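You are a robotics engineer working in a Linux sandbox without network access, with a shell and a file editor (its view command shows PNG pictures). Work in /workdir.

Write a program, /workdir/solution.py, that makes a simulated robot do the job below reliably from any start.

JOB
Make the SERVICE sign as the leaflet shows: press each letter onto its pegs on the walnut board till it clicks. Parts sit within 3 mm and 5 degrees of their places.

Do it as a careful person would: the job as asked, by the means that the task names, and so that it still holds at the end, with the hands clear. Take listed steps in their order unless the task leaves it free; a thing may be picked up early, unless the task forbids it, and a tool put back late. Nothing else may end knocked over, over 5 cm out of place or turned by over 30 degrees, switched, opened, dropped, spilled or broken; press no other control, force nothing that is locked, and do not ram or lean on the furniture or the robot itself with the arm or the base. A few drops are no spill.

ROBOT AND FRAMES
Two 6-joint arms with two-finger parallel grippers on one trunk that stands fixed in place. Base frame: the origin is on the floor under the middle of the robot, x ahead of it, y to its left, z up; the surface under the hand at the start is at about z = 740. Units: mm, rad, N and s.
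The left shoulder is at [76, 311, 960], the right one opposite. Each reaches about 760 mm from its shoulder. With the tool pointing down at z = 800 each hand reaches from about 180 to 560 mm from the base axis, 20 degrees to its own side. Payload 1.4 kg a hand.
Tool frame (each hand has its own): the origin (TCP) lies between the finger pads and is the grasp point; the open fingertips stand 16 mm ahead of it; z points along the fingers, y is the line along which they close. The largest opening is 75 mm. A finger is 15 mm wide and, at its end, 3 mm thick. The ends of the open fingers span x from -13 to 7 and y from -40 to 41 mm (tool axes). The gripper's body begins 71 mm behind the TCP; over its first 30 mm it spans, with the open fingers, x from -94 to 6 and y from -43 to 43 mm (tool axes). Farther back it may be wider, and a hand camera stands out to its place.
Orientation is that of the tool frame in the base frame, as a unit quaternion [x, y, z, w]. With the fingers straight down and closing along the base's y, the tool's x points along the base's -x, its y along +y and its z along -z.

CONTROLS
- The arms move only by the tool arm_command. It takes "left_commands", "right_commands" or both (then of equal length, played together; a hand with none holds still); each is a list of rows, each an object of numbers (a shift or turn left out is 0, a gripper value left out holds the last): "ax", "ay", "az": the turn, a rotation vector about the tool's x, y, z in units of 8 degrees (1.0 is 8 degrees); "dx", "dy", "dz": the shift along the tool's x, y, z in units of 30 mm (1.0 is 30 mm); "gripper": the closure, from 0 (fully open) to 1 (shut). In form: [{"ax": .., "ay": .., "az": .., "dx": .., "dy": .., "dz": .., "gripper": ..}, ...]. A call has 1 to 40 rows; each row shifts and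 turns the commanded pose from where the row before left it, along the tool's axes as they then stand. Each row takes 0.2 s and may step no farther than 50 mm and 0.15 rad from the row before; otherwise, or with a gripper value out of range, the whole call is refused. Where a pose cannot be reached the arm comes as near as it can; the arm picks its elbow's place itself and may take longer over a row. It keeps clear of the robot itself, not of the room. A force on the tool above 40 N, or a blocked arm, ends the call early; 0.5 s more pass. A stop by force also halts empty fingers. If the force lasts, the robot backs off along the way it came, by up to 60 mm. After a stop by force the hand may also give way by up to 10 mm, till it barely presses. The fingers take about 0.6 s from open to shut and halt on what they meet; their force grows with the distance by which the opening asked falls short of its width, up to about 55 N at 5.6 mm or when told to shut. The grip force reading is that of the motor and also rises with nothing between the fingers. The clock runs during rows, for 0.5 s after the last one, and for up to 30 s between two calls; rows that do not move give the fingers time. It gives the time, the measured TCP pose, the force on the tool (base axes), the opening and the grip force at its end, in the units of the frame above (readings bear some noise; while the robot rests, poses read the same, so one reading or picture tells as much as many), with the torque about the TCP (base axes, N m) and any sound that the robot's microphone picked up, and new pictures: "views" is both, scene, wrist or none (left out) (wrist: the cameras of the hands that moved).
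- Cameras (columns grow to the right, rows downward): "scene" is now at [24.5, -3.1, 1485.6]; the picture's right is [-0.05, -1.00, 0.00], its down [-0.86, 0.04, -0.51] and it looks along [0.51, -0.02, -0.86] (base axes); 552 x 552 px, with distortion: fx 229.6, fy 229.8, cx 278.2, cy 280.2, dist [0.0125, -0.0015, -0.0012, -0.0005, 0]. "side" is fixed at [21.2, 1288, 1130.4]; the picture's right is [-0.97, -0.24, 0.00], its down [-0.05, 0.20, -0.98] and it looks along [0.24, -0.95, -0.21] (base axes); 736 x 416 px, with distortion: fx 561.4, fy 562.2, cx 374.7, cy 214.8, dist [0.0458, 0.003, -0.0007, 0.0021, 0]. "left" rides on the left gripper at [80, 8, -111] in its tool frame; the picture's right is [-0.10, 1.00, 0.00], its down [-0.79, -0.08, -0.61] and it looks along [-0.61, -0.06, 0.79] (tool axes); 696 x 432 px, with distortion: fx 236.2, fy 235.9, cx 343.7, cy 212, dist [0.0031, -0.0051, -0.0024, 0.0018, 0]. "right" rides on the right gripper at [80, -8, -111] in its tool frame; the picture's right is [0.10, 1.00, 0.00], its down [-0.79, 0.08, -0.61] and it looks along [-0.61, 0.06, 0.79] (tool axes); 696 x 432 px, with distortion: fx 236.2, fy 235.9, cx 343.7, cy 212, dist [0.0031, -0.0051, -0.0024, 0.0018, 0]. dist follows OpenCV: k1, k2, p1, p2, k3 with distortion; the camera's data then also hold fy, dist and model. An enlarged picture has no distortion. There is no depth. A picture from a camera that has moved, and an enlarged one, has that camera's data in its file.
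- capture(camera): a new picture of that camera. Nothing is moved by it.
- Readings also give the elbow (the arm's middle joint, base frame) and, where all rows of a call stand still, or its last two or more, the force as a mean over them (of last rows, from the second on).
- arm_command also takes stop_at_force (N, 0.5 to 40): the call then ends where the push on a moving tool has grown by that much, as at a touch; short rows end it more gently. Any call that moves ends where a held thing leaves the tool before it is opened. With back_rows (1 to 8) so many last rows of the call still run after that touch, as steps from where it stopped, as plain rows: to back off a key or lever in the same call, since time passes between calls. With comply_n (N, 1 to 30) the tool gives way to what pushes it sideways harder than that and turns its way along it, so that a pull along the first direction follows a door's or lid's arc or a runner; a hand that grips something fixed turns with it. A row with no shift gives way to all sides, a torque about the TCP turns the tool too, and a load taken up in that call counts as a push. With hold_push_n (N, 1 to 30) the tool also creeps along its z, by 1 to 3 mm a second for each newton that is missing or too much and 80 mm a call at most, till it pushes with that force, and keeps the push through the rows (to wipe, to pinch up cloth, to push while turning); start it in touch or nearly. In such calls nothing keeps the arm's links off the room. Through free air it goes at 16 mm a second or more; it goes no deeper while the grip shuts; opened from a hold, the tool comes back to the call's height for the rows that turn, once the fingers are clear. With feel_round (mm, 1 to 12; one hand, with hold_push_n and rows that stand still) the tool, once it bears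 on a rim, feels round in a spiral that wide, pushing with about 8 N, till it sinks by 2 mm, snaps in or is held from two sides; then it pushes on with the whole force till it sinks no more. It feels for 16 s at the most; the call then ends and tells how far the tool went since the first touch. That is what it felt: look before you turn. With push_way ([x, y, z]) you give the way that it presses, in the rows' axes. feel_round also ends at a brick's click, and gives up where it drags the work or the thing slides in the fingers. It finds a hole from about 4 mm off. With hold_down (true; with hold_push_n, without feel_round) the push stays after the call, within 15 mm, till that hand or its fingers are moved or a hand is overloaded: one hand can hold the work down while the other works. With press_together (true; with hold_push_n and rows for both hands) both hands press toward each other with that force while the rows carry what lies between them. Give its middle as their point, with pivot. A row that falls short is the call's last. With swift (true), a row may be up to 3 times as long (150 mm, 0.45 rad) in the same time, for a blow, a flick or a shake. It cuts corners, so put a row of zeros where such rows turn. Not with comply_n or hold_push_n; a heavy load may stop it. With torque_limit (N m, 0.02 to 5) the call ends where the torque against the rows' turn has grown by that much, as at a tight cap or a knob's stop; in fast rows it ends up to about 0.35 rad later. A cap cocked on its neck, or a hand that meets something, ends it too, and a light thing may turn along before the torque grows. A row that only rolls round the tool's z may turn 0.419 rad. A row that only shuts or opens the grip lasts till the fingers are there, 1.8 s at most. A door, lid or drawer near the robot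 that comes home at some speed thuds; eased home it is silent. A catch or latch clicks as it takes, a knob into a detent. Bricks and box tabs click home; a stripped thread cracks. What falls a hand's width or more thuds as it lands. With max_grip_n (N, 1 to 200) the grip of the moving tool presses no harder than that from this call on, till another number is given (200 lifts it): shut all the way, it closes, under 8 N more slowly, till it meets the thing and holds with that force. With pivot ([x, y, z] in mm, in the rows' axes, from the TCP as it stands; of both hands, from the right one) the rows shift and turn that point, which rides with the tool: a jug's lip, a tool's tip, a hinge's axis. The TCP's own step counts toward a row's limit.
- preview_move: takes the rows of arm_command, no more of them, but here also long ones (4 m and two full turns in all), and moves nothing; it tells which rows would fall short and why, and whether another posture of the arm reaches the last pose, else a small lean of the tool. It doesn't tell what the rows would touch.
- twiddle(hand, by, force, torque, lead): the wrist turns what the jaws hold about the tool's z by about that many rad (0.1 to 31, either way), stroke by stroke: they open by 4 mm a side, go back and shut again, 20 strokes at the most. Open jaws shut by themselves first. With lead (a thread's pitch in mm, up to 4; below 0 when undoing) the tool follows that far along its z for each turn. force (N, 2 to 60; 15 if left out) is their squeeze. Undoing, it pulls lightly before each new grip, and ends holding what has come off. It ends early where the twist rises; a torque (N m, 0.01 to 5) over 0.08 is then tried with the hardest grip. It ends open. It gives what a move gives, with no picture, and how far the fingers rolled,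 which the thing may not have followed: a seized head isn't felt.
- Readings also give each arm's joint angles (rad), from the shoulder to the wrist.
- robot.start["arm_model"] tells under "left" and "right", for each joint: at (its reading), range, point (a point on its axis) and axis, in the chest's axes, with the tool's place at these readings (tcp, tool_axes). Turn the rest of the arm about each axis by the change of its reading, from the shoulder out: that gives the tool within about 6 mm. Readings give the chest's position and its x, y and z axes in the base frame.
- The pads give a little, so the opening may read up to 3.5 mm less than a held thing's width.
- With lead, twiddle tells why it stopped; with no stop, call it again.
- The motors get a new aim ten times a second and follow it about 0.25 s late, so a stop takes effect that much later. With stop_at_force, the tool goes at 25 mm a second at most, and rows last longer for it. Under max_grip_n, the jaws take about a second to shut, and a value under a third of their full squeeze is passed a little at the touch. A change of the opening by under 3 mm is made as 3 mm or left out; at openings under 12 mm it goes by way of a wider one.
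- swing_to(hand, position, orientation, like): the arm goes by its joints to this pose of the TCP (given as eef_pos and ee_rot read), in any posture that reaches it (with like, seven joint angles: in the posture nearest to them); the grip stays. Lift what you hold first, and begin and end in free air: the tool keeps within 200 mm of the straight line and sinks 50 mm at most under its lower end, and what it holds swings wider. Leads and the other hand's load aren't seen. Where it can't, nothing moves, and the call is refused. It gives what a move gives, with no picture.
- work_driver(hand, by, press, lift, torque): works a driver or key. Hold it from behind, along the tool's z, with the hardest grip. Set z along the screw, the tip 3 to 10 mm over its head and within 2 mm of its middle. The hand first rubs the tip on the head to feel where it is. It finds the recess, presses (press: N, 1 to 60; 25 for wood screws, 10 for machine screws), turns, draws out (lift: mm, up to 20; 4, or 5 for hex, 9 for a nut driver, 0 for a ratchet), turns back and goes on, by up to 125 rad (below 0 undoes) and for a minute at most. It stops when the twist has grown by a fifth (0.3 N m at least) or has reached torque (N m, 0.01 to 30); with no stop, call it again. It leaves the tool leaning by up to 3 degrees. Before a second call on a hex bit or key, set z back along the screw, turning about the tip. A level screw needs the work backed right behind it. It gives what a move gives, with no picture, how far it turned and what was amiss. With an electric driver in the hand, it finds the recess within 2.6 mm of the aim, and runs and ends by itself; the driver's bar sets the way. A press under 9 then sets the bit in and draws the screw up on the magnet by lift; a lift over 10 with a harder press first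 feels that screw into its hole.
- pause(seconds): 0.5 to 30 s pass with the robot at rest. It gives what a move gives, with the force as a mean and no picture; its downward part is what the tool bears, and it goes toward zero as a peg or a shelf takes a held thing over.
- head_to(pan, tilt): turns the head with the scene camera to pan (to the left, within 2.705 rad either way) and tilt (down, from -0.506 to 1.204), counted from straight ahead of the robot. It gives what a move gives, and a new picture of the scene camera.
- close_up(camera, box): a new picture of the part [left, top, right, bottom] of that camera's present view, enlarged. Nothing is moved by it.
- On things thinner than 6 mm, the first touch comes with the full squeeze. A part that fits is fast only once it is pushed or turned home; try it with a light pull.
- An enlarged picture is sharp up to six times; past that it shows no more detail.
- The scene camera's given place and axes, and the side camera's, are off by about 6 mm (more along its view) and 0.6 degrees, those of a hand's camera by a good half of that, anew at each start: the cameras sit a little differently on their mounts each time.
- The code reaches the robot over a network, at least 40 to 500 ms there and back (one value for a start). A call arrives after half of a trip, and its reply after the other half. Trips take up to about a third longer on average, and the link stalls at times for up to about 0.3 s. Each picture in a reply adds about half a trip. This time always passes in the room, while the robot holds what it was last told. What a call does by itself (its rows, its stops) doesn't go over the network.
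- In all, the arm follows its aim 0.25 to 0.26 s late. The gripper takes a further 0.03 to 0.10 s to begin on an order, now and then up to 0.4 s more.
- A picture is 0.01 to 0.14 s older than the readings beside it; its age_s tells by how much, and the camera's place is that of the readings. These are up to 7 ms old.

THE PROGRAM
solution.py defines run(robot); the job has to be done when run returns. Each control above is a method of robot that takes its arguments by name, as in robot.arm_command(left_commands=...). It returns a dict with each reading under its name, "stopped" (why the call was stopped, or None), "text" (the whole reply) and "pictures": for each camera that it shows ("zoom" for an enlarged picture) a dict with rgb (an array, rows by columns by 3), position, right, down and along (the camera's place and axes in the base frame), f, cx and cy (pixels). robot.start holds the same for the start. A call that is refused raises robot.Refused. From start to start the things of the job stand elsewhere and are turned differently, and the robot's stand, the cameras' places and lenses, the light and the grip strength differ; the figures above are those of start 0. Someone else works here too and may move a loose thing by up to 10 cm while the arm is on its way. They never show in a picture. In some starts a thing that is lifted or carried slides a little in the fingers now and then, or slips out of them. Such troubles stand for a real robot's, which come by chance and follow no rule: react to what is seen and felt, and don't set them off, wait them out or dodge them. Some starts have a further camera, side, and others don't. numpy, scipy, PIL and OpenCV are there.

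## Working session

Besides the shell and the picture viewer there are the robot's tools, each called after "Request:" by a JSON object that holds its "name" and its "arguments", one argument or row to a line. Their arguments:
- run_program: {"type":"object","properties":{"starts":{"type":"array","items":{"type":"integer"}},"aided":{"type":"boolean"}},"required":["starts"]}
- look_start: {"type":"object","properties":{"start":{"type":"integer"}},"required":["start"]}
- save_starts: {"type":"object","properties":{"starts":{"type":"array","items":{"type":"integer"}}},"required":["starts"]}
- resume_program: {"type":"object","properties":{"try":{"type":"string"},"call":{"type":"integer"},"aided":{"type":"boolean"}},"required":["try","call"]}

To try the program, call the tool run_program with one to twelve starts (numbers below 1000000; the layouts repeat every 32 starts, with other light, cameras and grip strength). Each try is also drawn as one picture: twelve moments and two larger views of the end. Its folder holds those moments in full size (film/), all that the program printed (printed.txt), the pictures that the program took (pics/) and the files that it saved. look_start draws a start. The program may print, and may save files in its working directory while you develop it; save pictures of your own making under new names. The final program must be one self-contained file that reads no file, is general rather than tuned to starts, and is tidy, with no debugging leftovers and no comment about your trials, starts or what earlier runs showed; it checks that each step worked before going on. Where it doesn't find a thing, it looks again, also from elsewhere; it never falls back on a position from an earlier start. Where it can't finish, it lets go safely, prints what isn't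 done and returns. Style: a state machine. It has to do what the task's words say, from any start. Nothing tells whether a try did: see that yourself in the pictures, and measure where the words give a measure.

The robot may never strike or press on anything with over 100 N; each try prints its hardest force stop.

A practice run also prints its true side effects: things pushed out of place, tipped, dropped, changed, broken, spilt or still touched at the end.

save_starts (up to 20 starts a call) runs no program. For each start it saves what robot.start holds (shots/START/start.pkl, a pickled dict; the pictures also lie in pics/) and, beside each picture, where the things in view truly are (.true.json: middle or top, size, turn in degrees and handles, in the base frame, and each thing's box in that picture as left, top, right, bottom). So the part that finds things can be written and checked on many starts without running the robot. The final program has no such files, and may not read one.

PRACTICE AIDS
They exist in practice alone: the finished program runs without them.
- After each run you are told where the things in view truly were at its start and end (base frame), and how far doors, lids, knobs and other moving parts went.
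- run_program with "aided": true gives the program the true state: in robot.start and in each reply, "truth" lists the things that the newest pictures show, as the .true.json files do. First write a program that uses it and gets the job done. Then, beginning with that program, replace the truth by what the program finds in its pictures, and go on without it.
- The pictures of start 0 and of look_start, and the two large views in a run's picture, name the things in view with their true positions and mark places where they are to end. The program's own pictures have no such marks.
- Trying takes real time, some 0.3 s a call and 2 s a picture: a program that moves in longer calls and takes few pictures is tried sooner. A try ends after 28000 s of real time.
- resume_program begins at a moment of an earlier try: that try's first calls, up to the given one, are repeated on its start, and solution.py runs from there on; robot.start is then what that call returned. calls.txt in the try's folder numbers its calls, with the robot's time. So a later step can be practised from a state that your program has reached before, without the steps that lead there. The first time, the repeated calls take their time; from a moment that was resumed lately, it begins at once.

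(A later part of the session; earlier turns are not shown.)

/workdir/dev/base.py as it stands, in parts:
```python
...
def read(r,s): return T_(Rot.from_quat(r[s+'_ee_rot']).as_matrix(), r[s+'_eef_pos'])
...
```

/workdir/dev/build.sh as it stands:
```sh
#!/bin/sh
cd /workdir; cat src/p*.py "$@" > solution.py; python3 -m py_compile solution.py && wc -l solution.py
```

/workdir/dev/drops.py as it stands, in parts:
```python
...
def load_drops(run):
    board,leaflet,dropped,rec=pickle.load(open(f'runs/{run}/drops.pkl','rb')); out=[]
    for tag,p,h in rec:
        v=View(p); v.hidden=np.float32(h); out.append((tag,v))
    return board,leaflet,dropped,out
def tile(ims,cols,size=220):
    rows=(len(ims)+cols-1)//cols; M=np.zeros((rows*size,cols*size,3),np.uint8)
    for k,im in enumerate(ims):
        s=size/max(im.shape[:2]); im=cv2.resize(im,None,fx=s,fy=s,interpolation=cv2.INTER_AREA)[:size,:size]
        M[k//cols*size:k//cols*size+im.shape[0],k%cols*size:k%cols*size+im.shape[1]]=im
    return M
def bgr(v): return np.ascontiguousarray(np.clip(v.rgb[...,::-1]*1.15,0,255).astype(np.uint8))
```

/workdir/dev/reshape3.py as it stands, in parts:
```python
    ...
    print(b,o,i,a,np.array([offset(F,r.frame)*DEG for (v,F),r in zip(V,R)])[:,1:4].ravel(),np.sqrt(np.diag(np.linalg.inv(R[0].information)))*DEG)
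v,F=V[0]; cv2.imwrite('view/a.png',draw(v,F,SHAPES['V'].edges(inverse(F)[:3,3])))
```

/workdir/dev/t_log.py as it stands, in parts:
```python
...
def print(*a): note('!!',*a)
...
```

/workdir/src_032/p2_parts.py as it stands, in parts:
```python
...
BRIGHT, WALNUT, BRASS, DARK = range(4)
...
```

```bash
cd /workdir; sed -n 1,270p src/p8_job.py
```

```text
# ---------------------------------------------------------------- the job

def note(*a):
    pass


LYING, TILTED = (8, 8, 1.5, 0.01, 0.01, 0.2), (10, 10, 8, 0.15, 0.15, 0.2)
ON_TABLE = (1e3, 1e3, 0.3, 0.003, 0.003, 10)


class Job:
    """The state machine. Each state does one step, checks it and returns the next state."""
    MOST_VISITS = 24  # to any one state, for any one place
    MOST_DOUBTS = 3   # times that the work goes back to an earlier place

    def __init__(self, robot):
        self.robot, self.sounds = robot, set()
        self.arms = [Arm(robot, side, self.sounds) for side in SIDES]
        self.board = self.head_mount = self.leaflet = self.spots = None
        self.letters = []   # the loose ones
        self.filled = set()  # the places that have a letter on their pegs
        self.place = 0      # the place being worked on; the letters before it are fast
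        self.arm = self.letter = self.leg = self.pitches = None
        self.visits, self.failures = Counter(), []
        self.calibrated, self.firm_presses, self.retreats, self.doubts = False, 0, 0, 0

    def step(self, state):
        self.visits[state.__name__] += 1
        if self.visits[state.__name__] > self.MOST_VISITS:
            state = self.finish
        try:
            return state()
        except (Setback, self.robot.Refused) as trouble:
            print(f'{state.__name__}: {trouble}')
            return None if state == self.finish else self.recover

    def go_to_place(self, index):
        self.sounds.discard('snap')
        self.place, self.visits, self.failures, self.firm_presses = index, Counter(), [], 0

    # -- what the states know

    @property
    def goal(self):
        return self.board @ seat(self.place)

    @property
    def seated(self):
        return [Letter(PLACES[i][0], self.board @ seat(i)) for i in sorted(self.filled)]

    def others(self, letter):
        return [one for one in self.letters + self.seated if one is not letter]

    def room(self, without=None):
        boxes = [STAND] + [letter.box for letter in self.others(without)]
        if self.board is not None:
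            boxes += [(self.board @ shift(*middle), half) for middle, half in BOARD_BOXES]
        return Room(boxes + [self.leaflet] if self.leaflet else boxes)

    def off_board(self, frame):
        """How far this frame's origin is outside the board's outline."""
        return (np.abs((inverse(self.board) @ frame)[:2, 3]) - BOARD_HALF[:2]).max()

    def on_pegs(self):
        turns = (0, np.pi) if self.letter.kind in SYMMETRIC else (0,)
        steps = (offset(self.goal, self.letter.frame @ pose(about(2, angle))) for angle in turns)
        return not self.letter.turned and any(
            np.hypot(*step[:2]) < 2.5 and step[2] < CATCH + 2.5 and np.linalg.norm(step[3:]) < 0.07 for step in steps)

    def can_take(self, tool, opening, hover):
        """Whether the working hand can get to this pose from above."""
        clear = self.room(self.letter).admits(self.arm, tool, opening, hover, 1.5)
        return clear and self.arm.joints_for(np.array([tool, raised(tool, hover)]))[1].min() > 1.5

    def stages(self, letter):
        """Frames at which the letter could be set down, and a cost for each."""
        spots = self.spots + (0, 0, TABLE_Z + letter.shape.thickness)
        gaps = self.room(letter).gaps(spots - (0, 0, 5))
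        spots, gaps = spots[gaps > 56], gaps[gaps > 56]
        detour = np.linalg.norm(spots - (letter.middle + self.goal[:3, 3]) / 2, axis=1)
        edge = np.exp((250 - spots[:, 0]) / 30) + np.exp((np.abs(spots[:, 1]) - 600) / 60)
        costs = 0.5 * np.exp((56 - gaps) / 20) + detour / 2500 + 0.4 * edge
        yaws = radians(np.arange(0, 360, 22.5))
        return pose(about(2, yaws), spots[:, None]).reshape(-1, 4, 4), np.repeat(costs, len(yaws))

    def grounded(self, tool):
        """This pose of the tool, at the height where the held letter or a fingertip meets the table."""
        letter = apply(tool @ self.arm.held, self.letter.shape.corners)
        fingers = apply(tool, np.vstack(finger_corners(self.arm.opening)))
        return raised(tool, TABLE_Z - min(letter[:, 2].min(), fingers[:, 2].min() - 1))

    # -- moves that the states share

    def travel(self, arm, target, opening=None):
        """Move a hand through free air, with the letter if it holds one."""
        if arm.adrift:
            arm.anchor()
        carrying = arm.held is not None
        load = np.zeros((0, 3))
        if carrying:
            corners = self.letter.shape.corners
            load = apply(arm.held, np.vstack([corners, corners - (0, 0, SLIDE)]))
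        room = self.room(self.letter if carrying else None)
        path = free_path(arm, room, target, max(opening or 0, arm.opening), load)
        note('travel', arm.side, target[:3, 3], len(path))
        arm.follow(arm.reading_for(path), opening)
        arm.settle(target, 4, 2)

    def park(self, arms):
        for arm in arms:
            if distance(arm.tool, arm.home)[0] > 40:
                self.travel(arm, arm.home, OPEN)

    def bring(self, arm, target):
        """Make this the working hand, and bring it there open, with the other one out of the way."""
        self.arm = arm
        self.park([other for other in self.arms if other is not arm])
        self.travel(arm, target, OPEN)

    def let_go(self, opening, height):
        self.arm.held = None
        self.arm.grip(opening)
        self.arm.move(raised(self.arm.tool, height), stride=12)

    # -- looks that the states share

    def head_views(self, pan):
        """The head camera's picture of the table, and close-ups of its left, middle and right."""
        whole = View(self.robot.head_to(pan=pan, tilt=1.05)['pictures']['scene'])
        corners = lattice([170, 830], [-660, 660]).reshape(-1, 3) + (0, 0, TABLE_Z)
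        pixels = whole.pixels(apply(inverse(whole.pose), corners))
        low, high = pixels.min(0), pixels.max(0)
        size = max(high[1] - low[1], (high[0] - low[0] + 80) / 3)
        top, views = (low[1] + high[1] - size) / 2, [whole]
        for left in np.linspace(low[0], high[0] - size, 3):
            box = np.clip([left, top, left + size, top + size], 0, np.tile(whole.size, 2)).astype(int)
            views.append(View(self.robot.close_up(camera='scene', box=box.tolist())['pictures']['zoom']))
        return views

    def loose_letters(self, views):
        """The letters in these pictures that are not home: flat on the table, or on or against the board."""
        views = [view.without(self.seated) for view in views]
        flat = find_letters(Chart(views, *AREA, TABLE_Z + 19), LYING)
        letters = [one for one in flat if self.off_board(one.frame) > 5]
        for letter in letters:
            letter.frame = level(letter.frame, TABLE_Z + letter.shape.thickness)
        missing = Counter(place[0] for place in PLACES) - Counter(one.name for one in letters + self.seated)
        if missing:
            views = [view.without(letters) for view in views]
            letters += [one for one in find_letters(Chart(views, *AREA, BOARD_Z + 20), TILTED) if one.name in missing]
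        return letters

    def sight_board(self, arm, view, slack, most=np.inf):
        """Measure the board in a hand camera's picture, which tells where that hand truly is.
        A hand that seems more than most (mm) off its readings may still be swinging."""
        result = track_board(view, inverse(view.pose) @ self.board, self.filled, slack)
        note('board', round(result.share, 2), offset(self.board, view.pose @ result.frame) * DEG)
        if result.share < 0.5 or distance(view.pose, self.board @ inverse(result.frame))[0] > most:
            return False
        arm.learn(result, self.board, np.r_[[0.05] * 3, [1e-4] * 3])
        view.pose = arm.tool @ arm.mount
        return True

    def picture_round(self, frame):
        """A close-up of the letter at this frame; on the board, with a good stretch of that too."""
        corners = apply(frame, self.letter.shape.corners)
        if self.off_board(frame) > 5:
            return self.arm.picture(corners, 26)
        along = (inverse(self.board) @ frame)[0, 3]
        stretch = apply(self.board, lattice((along - 75, along + 75), (-60, 60)).reshape(-1, 3))
        return self.arm.picture(np.vstack([corners, stretch]), 6)

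    def sight_letter(self, slack):
        """Measure the letter, which should lie within slack (mm) of where it is believed to; returns the picture."""
        arm, letter = self.arm, self.letter
        view = self.picture_round(letter.frame)
        found = find_again(view.without(self.others(letter)), letter, slack)
        if found is None:
            raise Setback(f'the {letter.kind} is not where it was')
        letter.kind, result = found
        letter.frame = view.pose @ result.frame
        flat = level(letter.frame, TABLE_Z + letter.shape.thickness)
        if tilt_of(letter.frame) < 0.1 and abs(letter.middle[2] - flat[2, 3]) < 12 and self.off_board(flat) > 5:
            letter.frame = level(arm.learn(result, flat, ON_TABLE), flat[2, 3])
            view.pose = arm.tool @ arm.mount
        elif self.off_board(flat) < 5:
            view.hide(apply(result.frame, letter.shape.corners))
            self.sight_board(arm, view, 8)
            letter.frame = view.pose @ result.frame
        return view

    def sight_held(self):
        """Measure how the letter sits in the fingers. Returns the picture with the letter masked, or None."""
        arm, shape = self.arm, self.letter.shape
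        view = self.picture_round(arm.tool @ arm.held)
        expected, heading = inverse(arm.mount) @ arm.held, about(2, radians(self.leg.hold.grip.degrees))
        for steps in (grid_steps((3, 1), (4, 1), (6, 2), yaw=(0.06, 0.03)),
                      grid_steps((4, 2), (18, 2), (18, 3), roll=(0.56, 0.08), yaw=(0.1, 0.1)),
                      grid_steps((14, 2), (14, 2), (4, 4), yaw=(0.7, 0.05))):
            steps = (steps.reshape(-1, 3) @ heading.T).reshape(-1, 6)
            result = track_letter(view, expected, shape, steps, (5, 8, 8, 0.2, 0.2, 0.2))
            note('held', round(result.share, 2), round(STENCILS.likeness(view, result.frame, self.letter.kind), 2), offset(expected, result.frame) * DEG)
            if result.share > 0.7:
                arm.held = arm.mount @ result.frame
                view.hide(apply(result.frame, shape.corners))
                return view
        return None

    def sight_both(self, slack):
        """Measure the held letter against the board, in one picture."""
        for slack, most in ((slack, slack), (16, np.inf)):
            view = self.sight_held()
            if view is not None and self.sight_board(self.arm, view, slack, most):
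                note('  letter vs home', offset(self.goal, self.arm.tool @ self.arm.held) * DEG)
                return
            self.arm.wait(1.5)
        raise Setback(f'the {self.letter.kind} and the board are not both seen')

    # -- the states

    def survey(self):
        """With the arms out of the way, map the table with the head camera."""
        self.park(self.arms)
        views = self.head_views(0.0 if self.board is not None else 0.2 * (self.visits['survey'] % 3 - 1))
        if self.board is None:
            self.board, self.head_mount = measure_board(views)
        for view in views:
            view.pose = view.pose @ self.head_mount
        self.letters = self.loose_letters(views)
        chart = Chart(views, *AREA, TABLE_Z)
        self.leaflet = self.leaflet or find_leaflet(chart)
        self.spots = find_spots(chart, self.letters)
        note('survey', self.board[:3, 3], [(one.kind, one.middle.round().tolist()) for one in self.letters])
        return self.choose if self.calibrated else self.calibrate

    def calibrate(self):
        """Let each hand look at its fingers and, from three sides, at the board."""
        for arm in self.arms:
            side, slack, fingers_found = SIDES[arm.side], 30, False
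            for back, y, heading, pitch in ((95, 230, -15, 0), (105, 90, 30, 15), (15, 170, -70, 5)):
                lean = about(2, radians(side * heading)) @ about(1, -radians(pitch)) @ DOWN
                target = pose(lean, (self.board[0, 3] - back, side * y, BOARD_Z + 110))
                if arm.joints_for(target)[1] > 5:
                    self.travel(arm, target, OPEN)
                    fingers_found = fingers_found or arm.find_fingers()
                    slack = 12 if self.sight_board(arm, arm.picture(), slack) else slack
            note('errors', fingers_found, arm.mount[:3, 3], np.degrees(arm.errors[:6]), arm.errors[6:9], np.degrees(arm.errors[9:12]))
            if slack > 12:
                raise Setback(f'the {arm.side} hand does not see the board')
            self.park([arm])
        self.calibrated = True
        return self.choose

    def search(self):
        """Look for the next letter with the hand cameras, from several places."""
        for arm in self.arms:
            for x, y in ((290, 110), (300, 440), (480, 450), (490, 130)):
                heading = np.arctan2(SIDES[arm.side] * y - arm.kin.base[1], x - arm.kin.base[0])
                target = pose(about(2, heading) @ about(1, -(x - 290) / 700) @ DOWN, (x, SIDES[arm.side] * y, TABLE_Z + 130))
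                if arm.joints_for(target)[1] < 5 or self.room().clearance(arm, target, OPEN) < 5:
                    continue
                self.travel(arm, target, OPEN)
                found = [one for one in self.loose_letters([arm.picture()]) if one.name == PLACES[self.place][0]]
                if found:
                    self.letters += found
                    return self.choose
            self.park([arm])
        return self.survey if self.visits['search'] < 3 else self.finish

    def choose(self):
```

```bash
cd /workdir; sed -n 271,540p src/p8_job.py; cat dev/t_log.py; cat dev/drops.py dev/t_drop.py
```

```text
        """Choose the letter for the next place, and how to pick it up."""
        if 'pop' in self.sounds and self.doubts < self.MOST_DOUBTS:
            print('A letter came loose; going over them all again.')
            self.sounds.discard('pop')
            self.doubts += 1
            self.go_to_place(0)
        if self.place == len(PLACES):
            return self.review
        if self.place in self.filled:
            return self.revisit
        letters = [one for one in self.letters if one.name == PLACES[self.place][0]]
        letters = [one for one in letters if self.off_board(one.frame) < 30] or letters
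        if not letters:
            return self.search
        plans = []
        for rough in (False, True):
            for letter in letters:
                for angle in (0, np.pi) if letter.kind in SYMMETRIC else (0,):
                    variant = replace(letter, frame=letter.frame @ pose(about(2, angle)))
                    planner = Planner(self.arms, self.room(letter), variant, self.goal, self.failures)
                    if rough:
                        planner.add_rough_holds()
                    leg = planner.first_leg(*self.stages(letter))
                    plans += [(leg, letter)] if leg else []
            if plans and min(leg.cost for leg, _ in plans) < 5:
                break
        if not plans:
            self.letter = letters[self.visits['drag'] % len(letters)]
            return self.drag
        self.leg, letter = min(plans, key=lambda plan: plan[0].cost)
        self.arm, self.letter = self.leg.hold.arm, self.leg.letter
        self.letters[self.letters.index(letter)] = self.letter
        note('PLAN', self.letter.kind, self.letter.middle, round(self.leg.cost, 2), self.arm.side, self.leg.hold.grip, self.leg.hold.flipped, self.leg.hold.pitch, None if self.leg.stage is None else (self.leg.stage[:2, 3], round(np.degrees(yaw_of(self.leg.stage)))))
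        return self.approach

    def drag(self):
        """Slide a letter that no hand can grip towards a handier place."""
        letter = self.letter
        self.bring(*vantage(self.arms, self.room(), letter.middle))
        self.sight_letter(24)
        spots = np.unique(self.stages(letter)[0][:, :3, 3], axis=0)
        arm, hook, way = plan_drag(self.arms, self.room(letter), letter, spots)
        note('DRAG', letter.kind, letter.middle, arm.side, apply(hook, np.array([(6, 0, 16)])), np.degrees(np.arccos(-hook[2, 2])), way, arm.joints_for(letter.frame @ hook)[1])
        self.bring(arm, raised(letter.frame @ hook, HOVER))
        self.sight_letter(16)
        target = letter.frame @ hook
        if not self.can_take(target, 0, HOVER):
            return self.choose
        arm.move(raised(target, 20), 0)
        arm.settle(raised(target, 14), 1.2, 6)
        if arm.sink(target, 1.0) > 6:
            raise Setback(f'the fingers do not get down behind the {letter.kind}')
        for share in eased(10):
            arm.move(shift(*share * way) @ target, stride=6)
            note('   drag', (arm.tool - shift(*share * way) @ target)[:3, 3], arm.force)
        arm.move(raised(arm.tool, HOVER), stride=12)
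        return self.survey

    def approach(self):
        """Bring the hand over the letter and see how it lies."""
        arm, letter, hold = self.arm, self.letter, self.leg.hold
        believed = letter.kind, letter.turned
        self.bring(arm, raised(letter.frame @ hold.tool, HOVER))
        view = self.sight_letter(24)
        seen = inverse(view.pose) @ letter.frame
        if letter.kind == 'I':
            letter.face_down = shows_holes(view, seen, 0, 0)
        if self.on_pegs():
            return self.inspect
        if believed != (letter.kind, letter.turned):
            return self.choose
        if not self.can_take(raised(letter.frame @ hold.tool, 1), hold.grip.opening, HOVER):
            return self.choose
        self.pitches = None
        if letter.turned and self.leg.stage is None:
            near = np.sign(inverse(seen)[0, 3]) * letter.shape.half[0]
            towards = letter.face_down or shows_holes(view, seen, near, -letter.shape.half[2])
            self.pitches = TURN_OVER if towards else TURN_OVER[::-1]
            hold.tool = hold.grip.tool(letter.shape.thickness, hold.flipped, self.pitches[0])
            self.travel(arm, raised(letter.frame @ hold.tool, 30))
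        return self.grasp

    def grasp(self):
        """Lower the fingers beside the letter, shut them and lift."""
        arm, letter, hold, grip = self.arm, self.letter, self.leg.hold, self.leg.hold.grip
        self.failures.append(hold)
        over = letter.shape.thickness + 4
        arm.move(raised(letter.frame @ hold.tool, over), grip.opening)
        arm.settle(raised(letter.frame @ hold.tool, over), 2)
        self.sight_letter(8)
        target = letter.frame @ hold.tool
        narrow = grip.opening - grip.width < 12
        arm.settle(raised(target, over - 2), 0.8 if narrow else 2, 6)
        if arm.sink(target, 1.0, stride=3 if narrow else 5) > 5:
            raise Setback(f'the fingers do not get down beside the {letter.kind}')
        held = inverse(arm.tool) @ letter.frame
        held[1, 3] = inverse(hold.tool)[1, 3]
        arm.grip(0)
        note('shut', arm.opening, arm.reply[arm.side + '_grasp_force'], offset(target, arm.tool) * DEG)
        if not (EMPTY if grip.style == 'rough' else grip.width - 4.5) < arm.opening < grip.width + 2.5:
            self.let_go(grip.opening, HOVER)
            raise Setback(f'the fingers did not close on the {letter.kind}')
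        self.failures.pop()
        arm.held, self.firm_presses = held, 0
        self.sounds.discard('snap')
        if self.pitches:
            return self.turn_over
        arm.move(raised(target, HOVER))
        arm.settle(raised(target, HOVER), 4, 2)
        return self.align if self.leg.stage is None else self.set_down

    def turn_over(self):
        """Tip the I, held by its ends, most of a quarter turn, and let it settle on its next side."""
        arm, letter = self.arm, self.letter
        start, middle = raised(arm.tool, 12), shift(*(arm.held @ shift(z=-letter.shape.half[2]))[:3, 3])
        angles = radians(self.pitches[0] - self.pitches[1]) * eased(18)
        tools = start @ middle @ pose(about(1, angles)) @ inverse(middle)
        arm.move(start)
        arm.follow(arm.reading_for(tools))
        target = self.grounded(tools[-1])
        arm.settle(raised(target, 7), 2)
        arm.sink(raised(target, -1), 1.0, 2)
        note('turned', arm.opening, offset(target, arm.tool) * DEG)
        letter.kind, letter.face_down = 'lying I' if letter.kind == 'I' else 'I', False
        letter.frame = pose(letter.frame[:3, :3], (*(arm.tool @ middle)[:2, 3], TABLE_Z + letter.shape.thickness))
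        self.let_go(OPEN, HOVER)
        return self.choose

    def unload(self):
        """Find a free place on the table for a letter that cannot go where it was meant to."""
        arm, hold = self.arm, self.leg.hold
        stages, costs = self.stages(self.letter)
        tools = stages @ hold.tool
        costs += reach_cost(arm, tools, HOVER) + np.linalg.norm(tools - arm.tool, axis=(1, 2)) / 500
        for k in np.argsort(costs)[:400]:
            if self.can_take(tools[k], hold.grip.opening, HOVER):
                self.leg.stage = stages[k]
                return self.set_down
        return self.finish

    def set_down(self):
        """Set the letter on the table, for a better hold or for the other hand."""
        arm, letter, hold, stage = self.arm, self.letter, self.leg.hold, self.leg.stage
        self.travel(arm, raised(stage @ hold.tool, HOVER))
        seen = self.sight_held() is not None
        target = self.grounded(stage @ inverse(arm.held))
        if not self.can_take(raised(target, 3), hold.grip.opening, HOVER):
            target = self.grounded(stage @ hold.tool)
        arm.move(raised(target, 9 if seen else 40))
        if arm.sink(raised(target, -3), 1.0, 2, 3 if seen else 5) > 11 and self.visits['unload'] % 3 < 2:
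            self.spots = self.spots[np.linalg.norm((self.spots - stage[:3, 3])[:, :2], axis=1) > 110]
            raise Setback(f'the {letter.kind} does not get down to the table')
        letter.frame = level(arm.tool @ arm.held, stage[2, 3])
        self.let_go(min(arm.opening + 2 * hold.grip.gap, OPEN), HOVER)
        return self.choose

    def align(self):
        """Carry the letter over its place and line it up above the pegs."""
        self.travel(self.arm, raised(self.goal @ inverse(self.arm.held), 36))
        self.sight_both(10)
        return self.insert

    def insert(self):
        """Lower the letter onto its pegs and let go of it."""
        arm = self.arm
        for _ in range(4):
            if not self.can_take(raised(self.goal @ inverse(arm.held), 4), arm.opening + 6, 30):
                break
            arm.move(raised(self.goal @ inverse(arm.held), 14), stride=10)
            arm.settle(raised(self.goal @ inverse(arm.held), 13), 1.5)
            self.sight_both(6)
            arm.settle(raised(self.goal @ inverse(arm.held), 11), 0.8)
            if arm.sink(self.goal @ inverse(arm.held), CATCH + 1, 5) < 4.2:
                self.letter.frame = raised(self.goal, CATCH)
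                self.let_go(self.leg.hold.grip.width + 9, 32)
                return self.inspect
        self.failures.append(self.leg.hold)
        raise Setback(f'the {self.letter.kind} does not go onto its pegs')

    def revisit(self):
        """Bring a hand over a letter that was put on its pegs earlier, to inspect and press it anew."""
        arm = min(self.arms, key=lambda arm: np.linalg.norm(arm.kin.base - self.goal[:3, 3]))
        self.letter = Letter(PLACES[self.place][0], self.goal)
        self.letters.append(self.letter)
        self.filled.remove(self.place)
        self.bring(arm, raised(press_pose(arm, self.room(), self.goal, self.letter.kind)[0], 35))
        return self.inspect

    def inspect(self):
        """See whether the letter is on its pegs. It is fast once it has clicked, or gives no more under full force."""
        self.sight_letter(8)
        note('INSPECT', self.letter.kind, offset(self.goal, self.letter.frame) * DEG, 'snap' in self.sounds)
        if not self.on_pegs():
            return self.choose
        if 'snap' not in self.sounds and self.firm_presses < 3:
            return self.press
        self.letters.remove(self.letter)
        self.filled.add(self.place)
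        self.go_to_place(self.place + 1)
        return self.choose

    def press(self):
        """Press the letter with the fingertips till it clicks."""
        arm, view_from = self.arm, self.arm.tool
        target, tip, opening = press_pose(arm, self.room(), raised(self.goal, CATCH), self.letter.kind)
        note('press pose', np.degrees(np.arccos(-target[2, 2])), distance(arm.tool, target))
        self.travel(arm, raised(target, 16), opening)
        arm.move(raised(target, 6), stride=10)
        arm.sink(raised(target, -2), 1.0, 2)
        self.firm_presses += arm.press(tip)
        arm.move(raised(target, 18), stride=12)
        self.travel(arm, view_from, OPEN)
        return self.inspect

    def review(self):
        """With the hands away, see with the head camera that every letter is still in its place."""
        self.park(self.arms)
        whole = View(self.robot.head_to(pan=0.0, tilt=1.05)['pictures']['scene'])
        corners = apply(inverse(whole.pose @ self.head_mount) @ self.board, lattice((-240, 240), (-70, 70)).reshape(-1, 3))
        view = View(self.robot.close_up(camera='scene', box=whole.box(corners, 6))['pictures']['zoom'])
        board = track_board(view, inverse(view.pose @ self.head_mount) @ self.board, self.filled, 8).frame
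        for index, (kind, _, _) in enumerate(PLACES):
            result = fit(view, board @ seat(index), SHAPES[kind].edges, LYING, 3.0)
            apart, twist = distance(board @ seat(index), result.frame)
            note('review', kind, round(result.share, 2), round(apart, 1), round(np.degrees(twist), 1))
            if (result.share < 0.6 or apart > 3 or twist > 0.08) and self.doubts < self.MOST_DOUBTS:
                print(f'The {kind} does not look right; going over it again.')
                self.doubts += 1
                self.go_to_place(index)
                return self.choose
        return self.finish

    def recover(self):
        """After a setback: get the hands clear, then put down what they hold or look at the table again."""
        for arm in self.arms:
            if arm.held is not None:
                arm.wait(0.6)
            rise = TABLE_Z + 75 - arm.tool[2, 3]
            if rise > 8 or self.room().clearance(arm, arm.tool, arm.opening) < 0:
                ways = np.array([shift(out, 0, max(rise, 15)) @ arm.tool for out in (0, 25, -25, 50)])
                room = np.minimum(self.room().clearance(arm, ways, arm.opening), arm.joints_for(ways)[1])
                ranked = np.argsort(-np.minimum(room, 3), kind='stable')
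                self.retreats += 1
                arm.move(ways[ranked[(self.retreats - 1) // 2 % len(ways)]], stride=12)
                self.retreats = 0
        return self.unload if any(arm.held is not None for arm in self.arms) else self.survey

    def finish(self):
        """Lay down a letter that is still in the hand, and take the hands away."""
        if self.arm and self.arm.held is not None:
            self.arm.sink(self.grounded(self.arm.tool), 1.0, 2, 6)
            self.let_go(self.leg.hold.grip.opening, HOVER)
        self.park(self.arms)


def run(robot):
    job = Job(robot)
    state = job.survey
    while state:
        state = job.step(state)
    missing = [place[0] for place in PLACES[job.place:]]
    print(f"Not done: {', '.join(missing)} not pressed on." if missing else 'Done: the sign reads SERVICE.')

import pickle, time, traceback, io
DEG=np.r_[1,1,1,57.3,57.3,57.3]
np.set_printoptions(precision=2,suppress=True,linewidth=200)
NC=[0]; T0=[0]; RESUME=None; RESUME_STATE=None; BASE={}
import builtins
_NF=[None]
def note(*a):
    if _NF[0] is None: _NF[0]=open('notes.txt','w')
    builtins.print(f'[{NC[0]} {T0[0]:.0f}s]',*a,file=_NF[0],flush=True)
def print(*a): note('!!',*a)
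class Spy:
    def __init__(s,r): s.r=r; s.start=r.start; s.Refused=r.Refused; s.log=[]
    def __getattr__(s,n):
        def f(**k):
            out=getattr(s.r,n)(**k); NC[0]+=1; T0[0]=out.get('t',T0[0])
            s.log.append((NC[0],n,k,{a:b for a,b in out.items() if a!='pictures'},{c:{a:b for a,b in p.items() if a!='rgb'} for c,p in out.get('pictures',{}).items()}))
            if n=='arm_command':
                extra=[l for l in out['text'].split('\n') if l.strip() and not l.startswith(('left_','right_','t:','chest','head','left joints','right joints'))]
                if out['stopped'] or extra: note('   >>',out['stopped'],extra)
            return out
        return f
class _P(pickle.Pickler):
    def persistent_id(s,o):
        if isinstance(o,Spy): return 'robot'
        if isinstance(o,type) and o.__name__ in globals() and globals()[o.__name__] is o and o.__module__==Job.__module__: return 'cls:'+('JOB' if issubclass(o,Job) else o.__name__)
        if isinstance(o,np.ndarray) and o.size>100000: return 'big'
        if isinstance(o,dict) and 'pictures' in o: return ('reply',{a:b for a,b in o.items() if a!='pictures'})
def _load(path,spy):
    class U(pickle.Unpickler):
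        def persistent_load(s,i):
            if i=='robot': return spy
            if i=='big': return None
            if isinstance(i,tuple): return i[1]
            return globals()[i[4:]]
    return U(open(path,'rb')).load()
def run(robot):
    spy=Spy(robot)
    if RESUME:
        job,name,NC[0]=_load(RESUME,spy); fresh=JOB.__new__(JOB)
        for k,v in BASE.items(): job.__dict__.setdefault(k,v)
        state=getattr(job,RESUME_STATE or name)
    else:
        job=JOB(spy); state=job.first if hasattr(job,'first') else job.survey
    try:
        while state:
            f=open(f'ck_{NC[0]}_{state.__name__}.pkl','wb'); _P(f).dump((job,state.__name__,NC[0])); f.close()
            state=job.step(state) if hasattr(job,'step') else state()
    except Exception: print(traceback.format_exc())
    builtins.print('placed',job.place); note('END placed',job.place)
    pickle.dump(spy.log,open('log.pkl','wb'))

JOB=Job
exec(open('dev/lib.py').read())
def load_drops(run):
    board,leaflet,dropped,rec=pickle.load(open(f'runs/{run}/drops.pkl','rb')); out=[]
    for tag,p,h in rec:
        v=View(p); v.hidden=np.float32(h); out.append((tag,v))
    return board,leaflet,dropped,out
def tile(ims,cols,size=220):
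    rows=(len(ims)+cols-1)//cols; M=np.zeros((rows*size,cols*size,3),np.uint8)
    for k,im in enumerate(ims):
        s=size/max(im.shape[:2]); im=cv2.resize(im,None,fx=s,fy=s,interpolation=cv2.INTER_AREA)[:size,:size]
        M[k//cols*size:k//cols*size+im.shape[0],k%cols*size:k%cols*size+im.shape[1]]=im
    return M
def bgr(v): return np.ascontiguousarray(np.clip(v.rgb[...,::-1]*1.15,0,255).astype(np.uint8))
class JOB(Job):
    """drop letters in odd ways, then look at them"""
    ORDER=[0,1,2,3,5]; LOOK=True; GO_ON=False; MODES=['stand','stand','flip','flip','lean','lean','board']
    def __init__(s,robot):
        super().__init__(robot); s.todo=list(s.ORDER); s.rng=np.random.default_rng(int(robot.start['left_eef_pos'][0]*10)); s.dropped=[]; s.dropping=True
    def choose(s):
        if not s.dropping: return super().choose()
        s.letters=[l for l in s.letters if not any(np.linalg.norm((l.middle-d[2])[:2])<70 for d in s.dropped)]
        while s.todo and not any(l.name==PLACES[s.todo[0]][0] for l in s.letters): s.todo.pop(0)
        if not s.todo: return s.look_all
        s.place=s.todo[0]
        return super().choose()
    def room(s,without=None):
        r=super().room(without)
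        if s.dropping and s.dropped:
            r.backs=np.concatenate([r.backs,[shift(*-d[2]) for d in s.dropped]]); r.halves=np.concatenate([r.halves,[(45,45,55)]*len(s.dropped)])
        return r
    def align(s): return s.drop if s.dropping else super().align()
    def set_down(s): return s.drop if s.dropping else super().set_down()
    def drop(s):
        arm,rng=s.arm,s.rng; mode=s.MODES[rng.integers(len(s.MODES))]; room=s.room(s.letter); sh=s.letter.shape
        for k in range(6000):
            if k==3000: mode='stand'
            if mode=='lean': p=apply(s.board,np.array([[rng.uniform(-200,200),rng.choice([-1,1])*rng.uniform(66,80),0]]))[0]; tilt=rng.uniform(0,0.3)
            elif mode=='board': p=apply(s.board,np.array([[rng.uniform(-200,200),rng.uniform(-40,40),0]]))[0]; tilt=rng.uniform(0,1.6)
            else:
                p=s.spots[rng.integers(len(s.spots))]+(0,0,TABLE_Z); tilt=rng.uniform(1.45,1.65) if mode=='stand' else rng.uniform(1.95,2.3)
                if room.gaps(p+(0,0,15))<75 or abs(p[1])>450 or p[0]>560: continue
            if any(np.linalg.norm((p-d[2])[:2])<110 for d in s.dropped) or any(np.linalg.norm((p-l.middle)[:2])<90 for l in s.letters if l is not s.letter): continue
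            F=pose(about(2,rng.uniform(0,6.3))@about(0,tilt)@about(2,rng.integers(4)*np.pi/2+rng.normal()*0.15),p)@shift(z=9.5)
            F=raised(F,p[2]+8-apply(F,sh.corners)[:,2].min()+(6 if mode in('lean','board') else -4))
            T=F@inverse(arm.held)
            for up in (0,8,16,25):
                if arm.joints_for(np.array([raised(T,up),raised(T,up+70)]))[1].min()>12 and room.admits(arm,raised(T,up),OPEN,70): break
            else: continue
            T=raised(T,up); break
        else: raise Setback('no drop')
        note('DROP',s.letter.kind,mode,p,round(np.degrees(tilt)),up)
        s.travel(arm,raised(T,70)); arm.move(T,stride=12); arm.settle(T,2)
        arm.held=None; arm.grip(min(OPEN,arm.opening+30)); arm.wait(1); arm.move(raised(T,70)@shift(z=-10),stride=12)
        s.dropped.append((s.letter.kind,mode,np.r_[p[:2],TABLE_Z])); s.todo.pop(0); s.letters.remove(s.letter); s.visits.clear()
        return s.choose
    def look_all(s):
        s.park(s.arms); s.place=0
        if s.GO_ON: s.dropping=False; return s.survey
        rec=[]
        def keep(tag,v): rec.append((tag,dict(rgb=v.rgb.astype(np.uint8),f=v.focal[0],fy=v.focal[1],cx=v.centre[0],cy=v.centre[1],dist=v.lens,right=v.pose[:3,0],down=v.pose[:3,1],along=v.pose[:3,2],position=v.pose[:3,3]),v.hidden>0))
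        views=s.head_views(0.0)
        for v in views: v.pose=v.pose@s.head_mount; keep('head',v)
        for i,(kind,mode,p) in enumerate(s.dropped):
            cube=p+(np.array(list(np.ndindex(2,2,2)))*(150,150,70)-(75,75,0))
            v=View(s.robot.close_up(camera='scene',box=views[0].box(apply(inverse(views[0].pose),cube),2))['pictures']['zoom']); v.pose=v.pose@s.head_mount; keep(('zoom',i),v)
            arm=s.arms[0 if p[1]>0 else 1]; n=0
            s.park([a for a in s.arms if a is not arm])
            for k in range(300):
                T=pose(about(2,s.rng.uniform(0,6.3))@about(1,-s.rng.uniform(0,0.7))@DOWN,p+(0,0,115))@shift(-15,0,0)
                if arm.joints_for(T)[1]>12 and s.room().clearance(arm,T,OPEN)>5:
                    s.travel(arm,T,OPEN); keep(('hand',i),arm.picture(cube,0)); n+=1
                    if n==2: break
        s.park(s.arms)
        pickle.dump((s.board,s.leaflet,s.dropped,rec),open('drops.pkl','wb'))
```

```bash
cd /workdir; cat dev/t_pop.py; dev/build.sh dev/t_log.py dev/t_pop.py; cat dev/lib.py | head -20; cat dev/look.py; cat dev/summ.py
```

```text
class JOB(Job):
    def review(self):
        if not self.doubts and self.robot.start['left_eef_pos'][0]*10%3<1: self.sounds.add('pop'); return self.choose
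        return super().review()
1889 solution.py
import glob,pickle,time,sys
for f in sorted(glob.glob('/workdir/src/p*.py')): exec(compile(open(f).read(),f,'exec'))
np.set_printoptions(precision=2,suppress=True,linewidth=200)
import os
from PIL import Image
DEG=np.r_[1,1,1,57.3,57.3,57.3]
def pictures(run):
    """call number -> picture dict"""
    L=pickle.load(open(f'/workdir/runs/{run}/log.pkl','rb'))
    files=[f for f in sorted(glob.glob(f'/workdir/runs/{run}/pics/*.png'),key=lambda f:int(os.path.basename(f).split('_')[0])) if not os.path.basename(f).startswith('000_')]
    items=[(n,p) for n,_,_,_,ps in L for p in ps.values()]
    return {n:dict(p,file=f) for (n,p),f in zip(items[::-1],files[::-1])}
def view_of(p): return View(dict(p,rgb=np.array(Image.open(p['file']).convert('RGB'))))
def draw(view,frame,edges,im=None,col=(0,0,255)):
    im=np.ascontiguousarray(view.rgb[...,::-1].astype(np.uint8)) if im is None else im
    for u,v in view.pixels(apply(frame,edges.points)): cv2.circle(im,(int(u*16),int(v*16)),16,col,-1,cv2.LINE_AA,4)
    return im
__name__='x'
exec(open('dev/reshape.py').read())
sys.path.append('/workdir/dev')
from mont import mont
def files(run,calls):
    P=pictures(run); return [P[c]['file'] for c in calls]
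def replay_view(run,n):
    """picture n with the arm's pose at that time (calibration of the latest checkpoint)"""
    P=pictures(run); job,name,_=load_job(run,n-1)
    L=pickle.load(open(f'runs/{run}/log.pkl','rb'))
    arm=job.arm
    arm.reply=[o for k,_,_,o,_ in L if k<=n and 'left_eef_pos' in o][-1]
    v=view_of(P[n]); v.pose=arm.tool@arm.mount
    for finger in finger_corners(arm.opening): v.hide(apply(inverse(arm.mount),finger))
    return job,v
def overlay(v,frames,shape):
    im=np.ascontiguousarray(np.clip(v.rgb[...,::-1]*1.3+v.hidden[...,None]*(40,0,0),0,255).astype(np.uint8))
    for F,c in zip(frames,[(0,0,255),(0,255,0),(255,100,0)]): draw(v,F,shape.edges(inverse(F)[:3,3]),im,c)
    return im
import sys,glob,re
for d in sorted(sum((glob.glob(f'/workdir/runs/{a}*') for a in sys.argv[1:]),[]),key=lambda d:(d.split('_start')[0],int(d.split('_start')[1]))):
    try: L=open(d+'/notes.txt').read().split('\n')
    except OSError: continue
    out=[]
    for l in L:
        m=re.match(r'\[(\d+) (\d+)s\] (.*)',l)
        if not m: 
            if 'Error' in l: out.append('<<'+l+'>>')
            continue
        n,t,x=m.groups()
        if x.startswith('PLAN'):
            w=x.replace('lying I','i').split(); out.append(w[1]+('l' if ' left ' in x else 'r')+('R' if 'rough' in x else '')+('' if x.endswith('None') else '>'))
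        elif x.startswith('!!'): out.append(f'<{n} {x[3:].replace("the held thing left the tool","LEFT").replace("the letter slipped out","SLIP").replace("the ","")[:70]}>')
        elif x.startswith('press pose'): out.append('p')
        elif x.startswith('NO SNAP'): out.append('NOSNAP')
        elif x.startswith('END'): out.append(f'END{x[-1]} {n}c {t}s')
    print(d.split('/')[-1],' '.join(out))
```

Request:
{"name": "run_program", "arguments": {
  "starts": [81,83,85]
}}

```text
start 81: the program ran to its end; ended at 1304 s after 886 calls; force stops 0; side effects: none; picture: runs/038_start81/film.png
truly, at the start (base frame, mm): letter s middle [482.0, 249.0, 749.0], turned 142.0 degrees; letter e middle [551.0, -3.0, 749.0], turned 170.0 degrees; letter r middle [553.0, -240.0, 749.0], turned 118.0 degrees; letter v middle [453.0, -590.0, 749.0], turned 172.0 degrees; letter i middle [380.0, 338.0, 747.0], turned 128.0 degrees; letter c middle [243.0, 155.0, 749.0], turned -45.0 degrees; letter e middle [597.0, -147.0, 749.0], turned 175.0 degrees; letter f middle [412.0, -392.0, 749.0], turned -96.0 degrees; letter l middle [565.0, 130.0, 749.0], turned -95.0 degrees
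truly, at the end (base frame, mm): letter s middle [432.0, 107.0, 772.0], turned 90.0 degrees; letter e middle [432.0, 44.0, 772.0], turned -90.0 degrees; letter r middle [432.0, -19.0, 772.0], turned -90.0 degrees; letter v middle [432.0, -88.0, 772.0], turned -90.0 degrees; letter i middle [432.0, -139.0, 772.0], turned -90.0 degrees; letter c middle [432.0, -187.0, 772.0], turned -90.0 degrees; letter e middle [432.0, -249.0, 772.0], turned -90.0 degrees; letter f middle [412.0, -392.0, 749.0], turned -96.0 degrees
placed 7

start 83: the program ran to its end; ended at 1209 s after 804 calls; force stops 0; side effects: none; picture: runs/038_start83/film.png
truly, at the start (base frame, mm): letter s middle [564.0, 418.0, 749.0], turned -58.0 degrees; letter e middle [407.0, 490.0, 749.0], turned 121.0 degrees; letter r middle [571.0, -177.0, 749.0], turned -88.0 degrees; letter v middle [288.0, -308.0, 749.0], turned -87.0 degrees; letter i middle [591.0, 326.0, 747.0], turned 179.0 degrees; letter c middle [398.0, 388.0, 749.0], turned 3.0 degrees; letter e middle [577.0, -319.0, 749.0], turned 169.0 degrees; letter f middle [412.0, -292.0, 749.0], turned -96.0 degrees
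truly, at the end (base frame, mm): letter s middle [432.0, 207.0, 772.0], turned -90.0 degrees; letter e middle [432.0, 144.0, 772.0], turned -90.0 degrees; letter r middle [432.0, 81.0, 772.0], turned -90.0 degrees; letter v middle [432.0, 12.0, 772.0], turned -91.0 degrees; letter i middle [432.0, -39.0, 772.0], turned 90.0 degrees; letter c middle [432.0, -87.0, 772.0], turned -91.0 degrees; letter e middle [432.0, -149.0, 772.0], turned -90.0 degrees
placed 7

start 85: the program ran to its end; ended at 1220 s after 969 calls; force stops 0; side effects: none; picture: runs/038_start85/film.png
truly, at the start (base frame, mm): letter s middle [488.0, 542.0, 749.0], turned -31.0 degrees; letter e middle [700.0, 412.0, 749.0], turned 25.0 degrees; letter r middle [393.0, -407.0, 749.0], turned -74.0 degrees; letter v middle [561.0, -407.0, 749.0], turned -107.0 degrees; letter i middle [346.0, 424.0, 747.0], turned 13.0 degrees; letter c middle [533.0, 446.0, 749.0], turned -79.0 degrees; letter e middle [558.0, -291.0, 749.0], turned -133.0 degrees; letter f middle [462.0, -292.0, 749.0], turned -96.0 degrees
truly, at the end (base frame, mm): letter s middle [482.0, 207.0, 772.0], turned -90.0 degrees; letter e middle [482.0, -149.0, 772.0], turned -90.0 degrees; letter r middle [482.0, 81.0, 772.0], turned -90.0 degrees; letter v middle [482.0, 12.0, 772.0], turned -90.0 degrees; letter i middle [482.0, -39.0, 772.0], turned 90.0 degrees; letter c middle [482.0, -86.0, 772.0], turned -90.0 degrees; letter e middle [482.0, 144.0, 772.0], turned -89.0 degrees
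placed 7
```

```bash
cd /workdir; python3 dev/summ.py 038; python3 dev/presses.py 038 R | tail -12
```

```text
038_start81 Sl p Er> El p Rr> Rr p Vr p il <262 grasp: lying I is not where it was> il <281 grasp: fingers do not get down beside lying I> il> ir Ir p Cl> Cr p Er> Er p <515 A letter came loose; going over them all again.> p p p p p p p p p p p p p p p p p p p p p END7 886c 1304s
038_start83 Sl <24 approach: S is not where it was> Sl p El> El p Rr p Vr p il> il Il p Cl p Er p <440 A letter came loose; going over them all again.> p p p p p p p p p p p p p p p p p p p p p END7 804c 1209s
038_start85 Sl p Er> El p Rr> Rl p Vr p il Il p Cl> Cr p El> Er <523 align: right arm: SLIP> Er p <572 A letter came loose; going over them all again.> p p p p p p p p p p p p p p p p p p p p p END7 969c 1220s
038_start85 800 I 10 F [15, 18, 23, 27, 28] d [0.7, 0.8, 3.1, 5.4]
038_start85 817 I 10 F [16, 18, 22, 27, 28] d [1.4, 1.0, 3.0, 3.3]
038_start85 834 I 10 F [16, 20, 23, 27, 28] d [1.3, 2.4, 1.4, 4.8]
038_start85 859 C 10 F [12, 17, 22, 25, 28, 30] d [0.8, 1.0, 3.1, 0.6, 4.7]
038_start85 875 C 10 F [15, 19, 23, 26, 29, 30] d [1.0, 1.5, 2.6, 2.2, 3.1]
038_start85 894 C 10 F [16, 20, 25, 28, 28, 30] d [1.0, 1.8, 1.7, 1.7, 3.8]
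038_start85 916 E 10 F [16, 20, 23, 27, 30] d [0.7, 1.0, 3.1, 2.9]
038_start85 932 E 10 F [15, 20, 25, 26, 28, 29] d [1.1, 0.7, 0.7, 2.6, 4.3]
038_start85 949 E 10 F [16, 17, 23, 26, 28, 29] d [0.6, 0.7, 2.8, 3.0, 2.1]
OK 038_start81 191 20 F [14, 19, 23] xy [432. -11.] [-1.  -0.6]
OK 038_start83 170 20 F [15, 17, 22] xy [440.  86.] [-0.2 -0.7]
OK 038_start85 213 10 F [15, 16, 22] xy [483.  88.] [1.4 0. ]
```

```bash
cd /workdir; cp -r src src_038; cat > /tmp/a.py <<'E'
exec(open('dev/drops.py').read())
ims=[]
for r in (1,2,3,5,8):
    b,l,d,V=load_drops(f'031_start{r}')
    print(r,[(k,m,p[:2].round()) for k,m,p in d])
    for tag,v in V:
        if tag!='head' and tag[0]=='hand':
            im=bgr(v); cv2.putText(im,f'{r}.{tag[1]} {d[tag[1]][0]}',(5,40),0,1.4,(0,255,255),3); ims.append(im)
print(len(ims),ims[0].shape)
cv2.imwrite('view/a.png',tile(ims,8,200))
E
python3 /tmp/a.py
```

```text
1 [('S', 'stand', array([280.,  60.])), ('E', 'board', array([432.,  31.])), ('R', 'lean', array([ 513., -120.])), ('V', 'lean', array([ 513., -361.])), ('C', 'stand', array([550., 390.]))]
2 [('S', 'stand', array([ 250., -150.])), ('E', 'lean', array([363.,  54.])), ('R', 'stand', array([ 550., -420.])), ('V', 'stand', array([ 280., -420.])), ('C', 'stand', array([520., 390.]))]
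3 [('S', 'lean', array([416., 226.])), ('E', 'stand', array([ 340., -180.])), ('R', 'flip', array([340., 360.])), ('V', 'stand', array([ 550., -420.])), ('C', 'lean', array([561., -44.]))]
5 [('S', 'stand', array([ 340., -210.])), ('E', 'lean', array([419., -49.])), ('R', 'stand', array([ 250., -420.])), ('V', 'lean', array([ 562., -174.])), ('C', 'stand', array([520., 300.]))]
8 [('S', 'lean', array([ 379., -105.])), ('E', 'stand', array([ 310., -240.])), ('V', 'lean', array([ 522., -281.])), ('C', 'stand', array([520., 210.]))]
48 (434, 696, 3)
```

View /workdir/view/a.png

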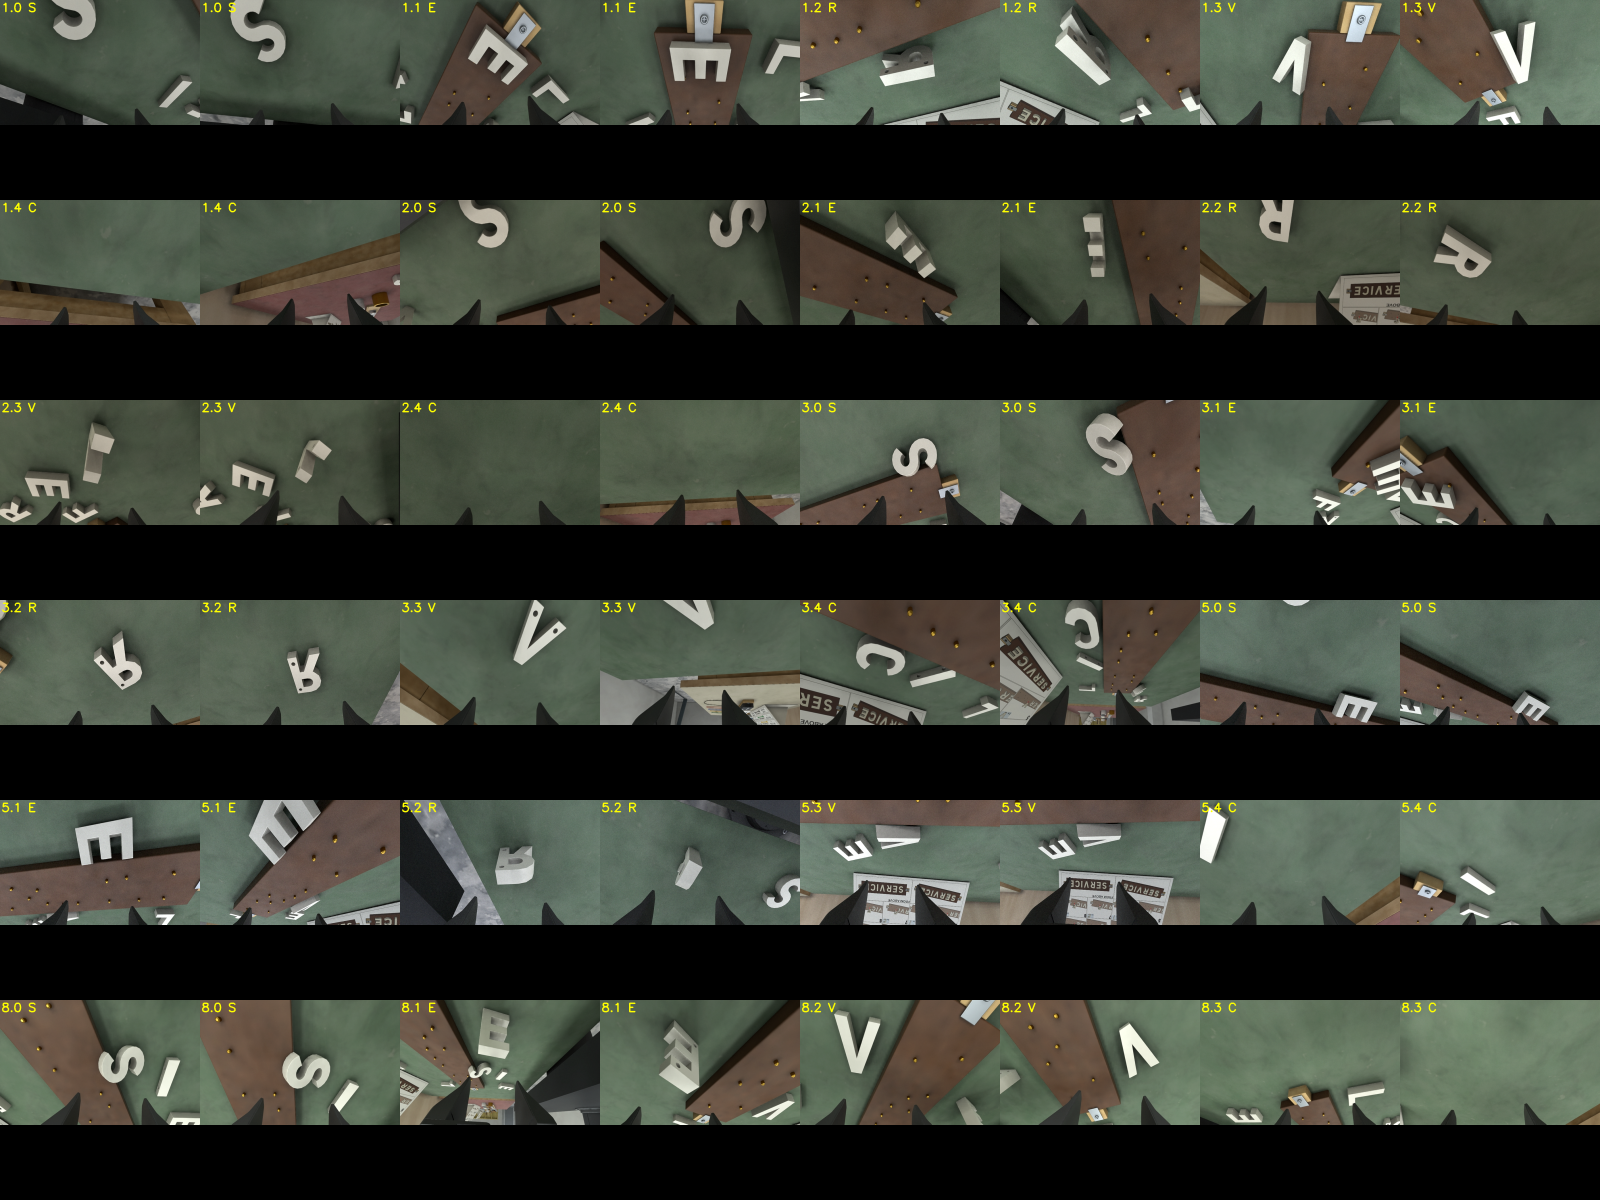

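```bash
cd /workdir; cat > /tmp/a.py <<'E'
exec(open('dev/drops.py').read())
ims=[]
for r in (1,2,3,5,8):
    b,l,d,V=load_drops(f'031_start{r}')
    for tag,v in V:
        if tag!='head' and tag[0]=='hand' and (r,tag[1]) in ((1,2),(1,3),(2,1),(2,3),(3,0),(5,2),(5,3),(8,1)):
            w=v.channels[...,WALNUT]; g=np.percentile(w,20)
            ims.append(bgr(v)); ims.append(cv2.applyColorMap(np.uint8(np.clip((w-g+0.2)/1.8*255,0,255)),cv2.COLORMAP_JET)); print(r,tag,g,v.focal[0])
cv2.imwrite('view/a.png',tile(ims,4,400)[np.arange(3200)%400<250])
E
python3 /tmp/a.py | head -20
```

```text
1 ('hand', 2) -0.32384312 461.9
1 ('hand', 2) -0.3312149 488.6
1 ('hand', 3) -0.34047267 457.3
1 ('hand', 3) -0.33523977 456.6
2 ('hand', 1) -0.25124112 485.8
2 ('hand', 1) -0.26012173 440.3
2 ('hand', 3) -0.2162451 476.3
2 ('hand', 3) -0.22351193 422.9
3 ('hand', 0) -0.25102085 410.7
3 ('hand', 0) -0.26137042 459.7
5 ('hand', 2) -0.3341317 446.2
5 ('hand', 2) -0.33721223 418.5
5 ('hand', 3) -0.30580667 324.5
5 ('hand', 3) -0.30498832 312.8
8 ('hand', 1) -0.31405288 310.3
8 ('hand', 1) -0.31543854 472.4
```

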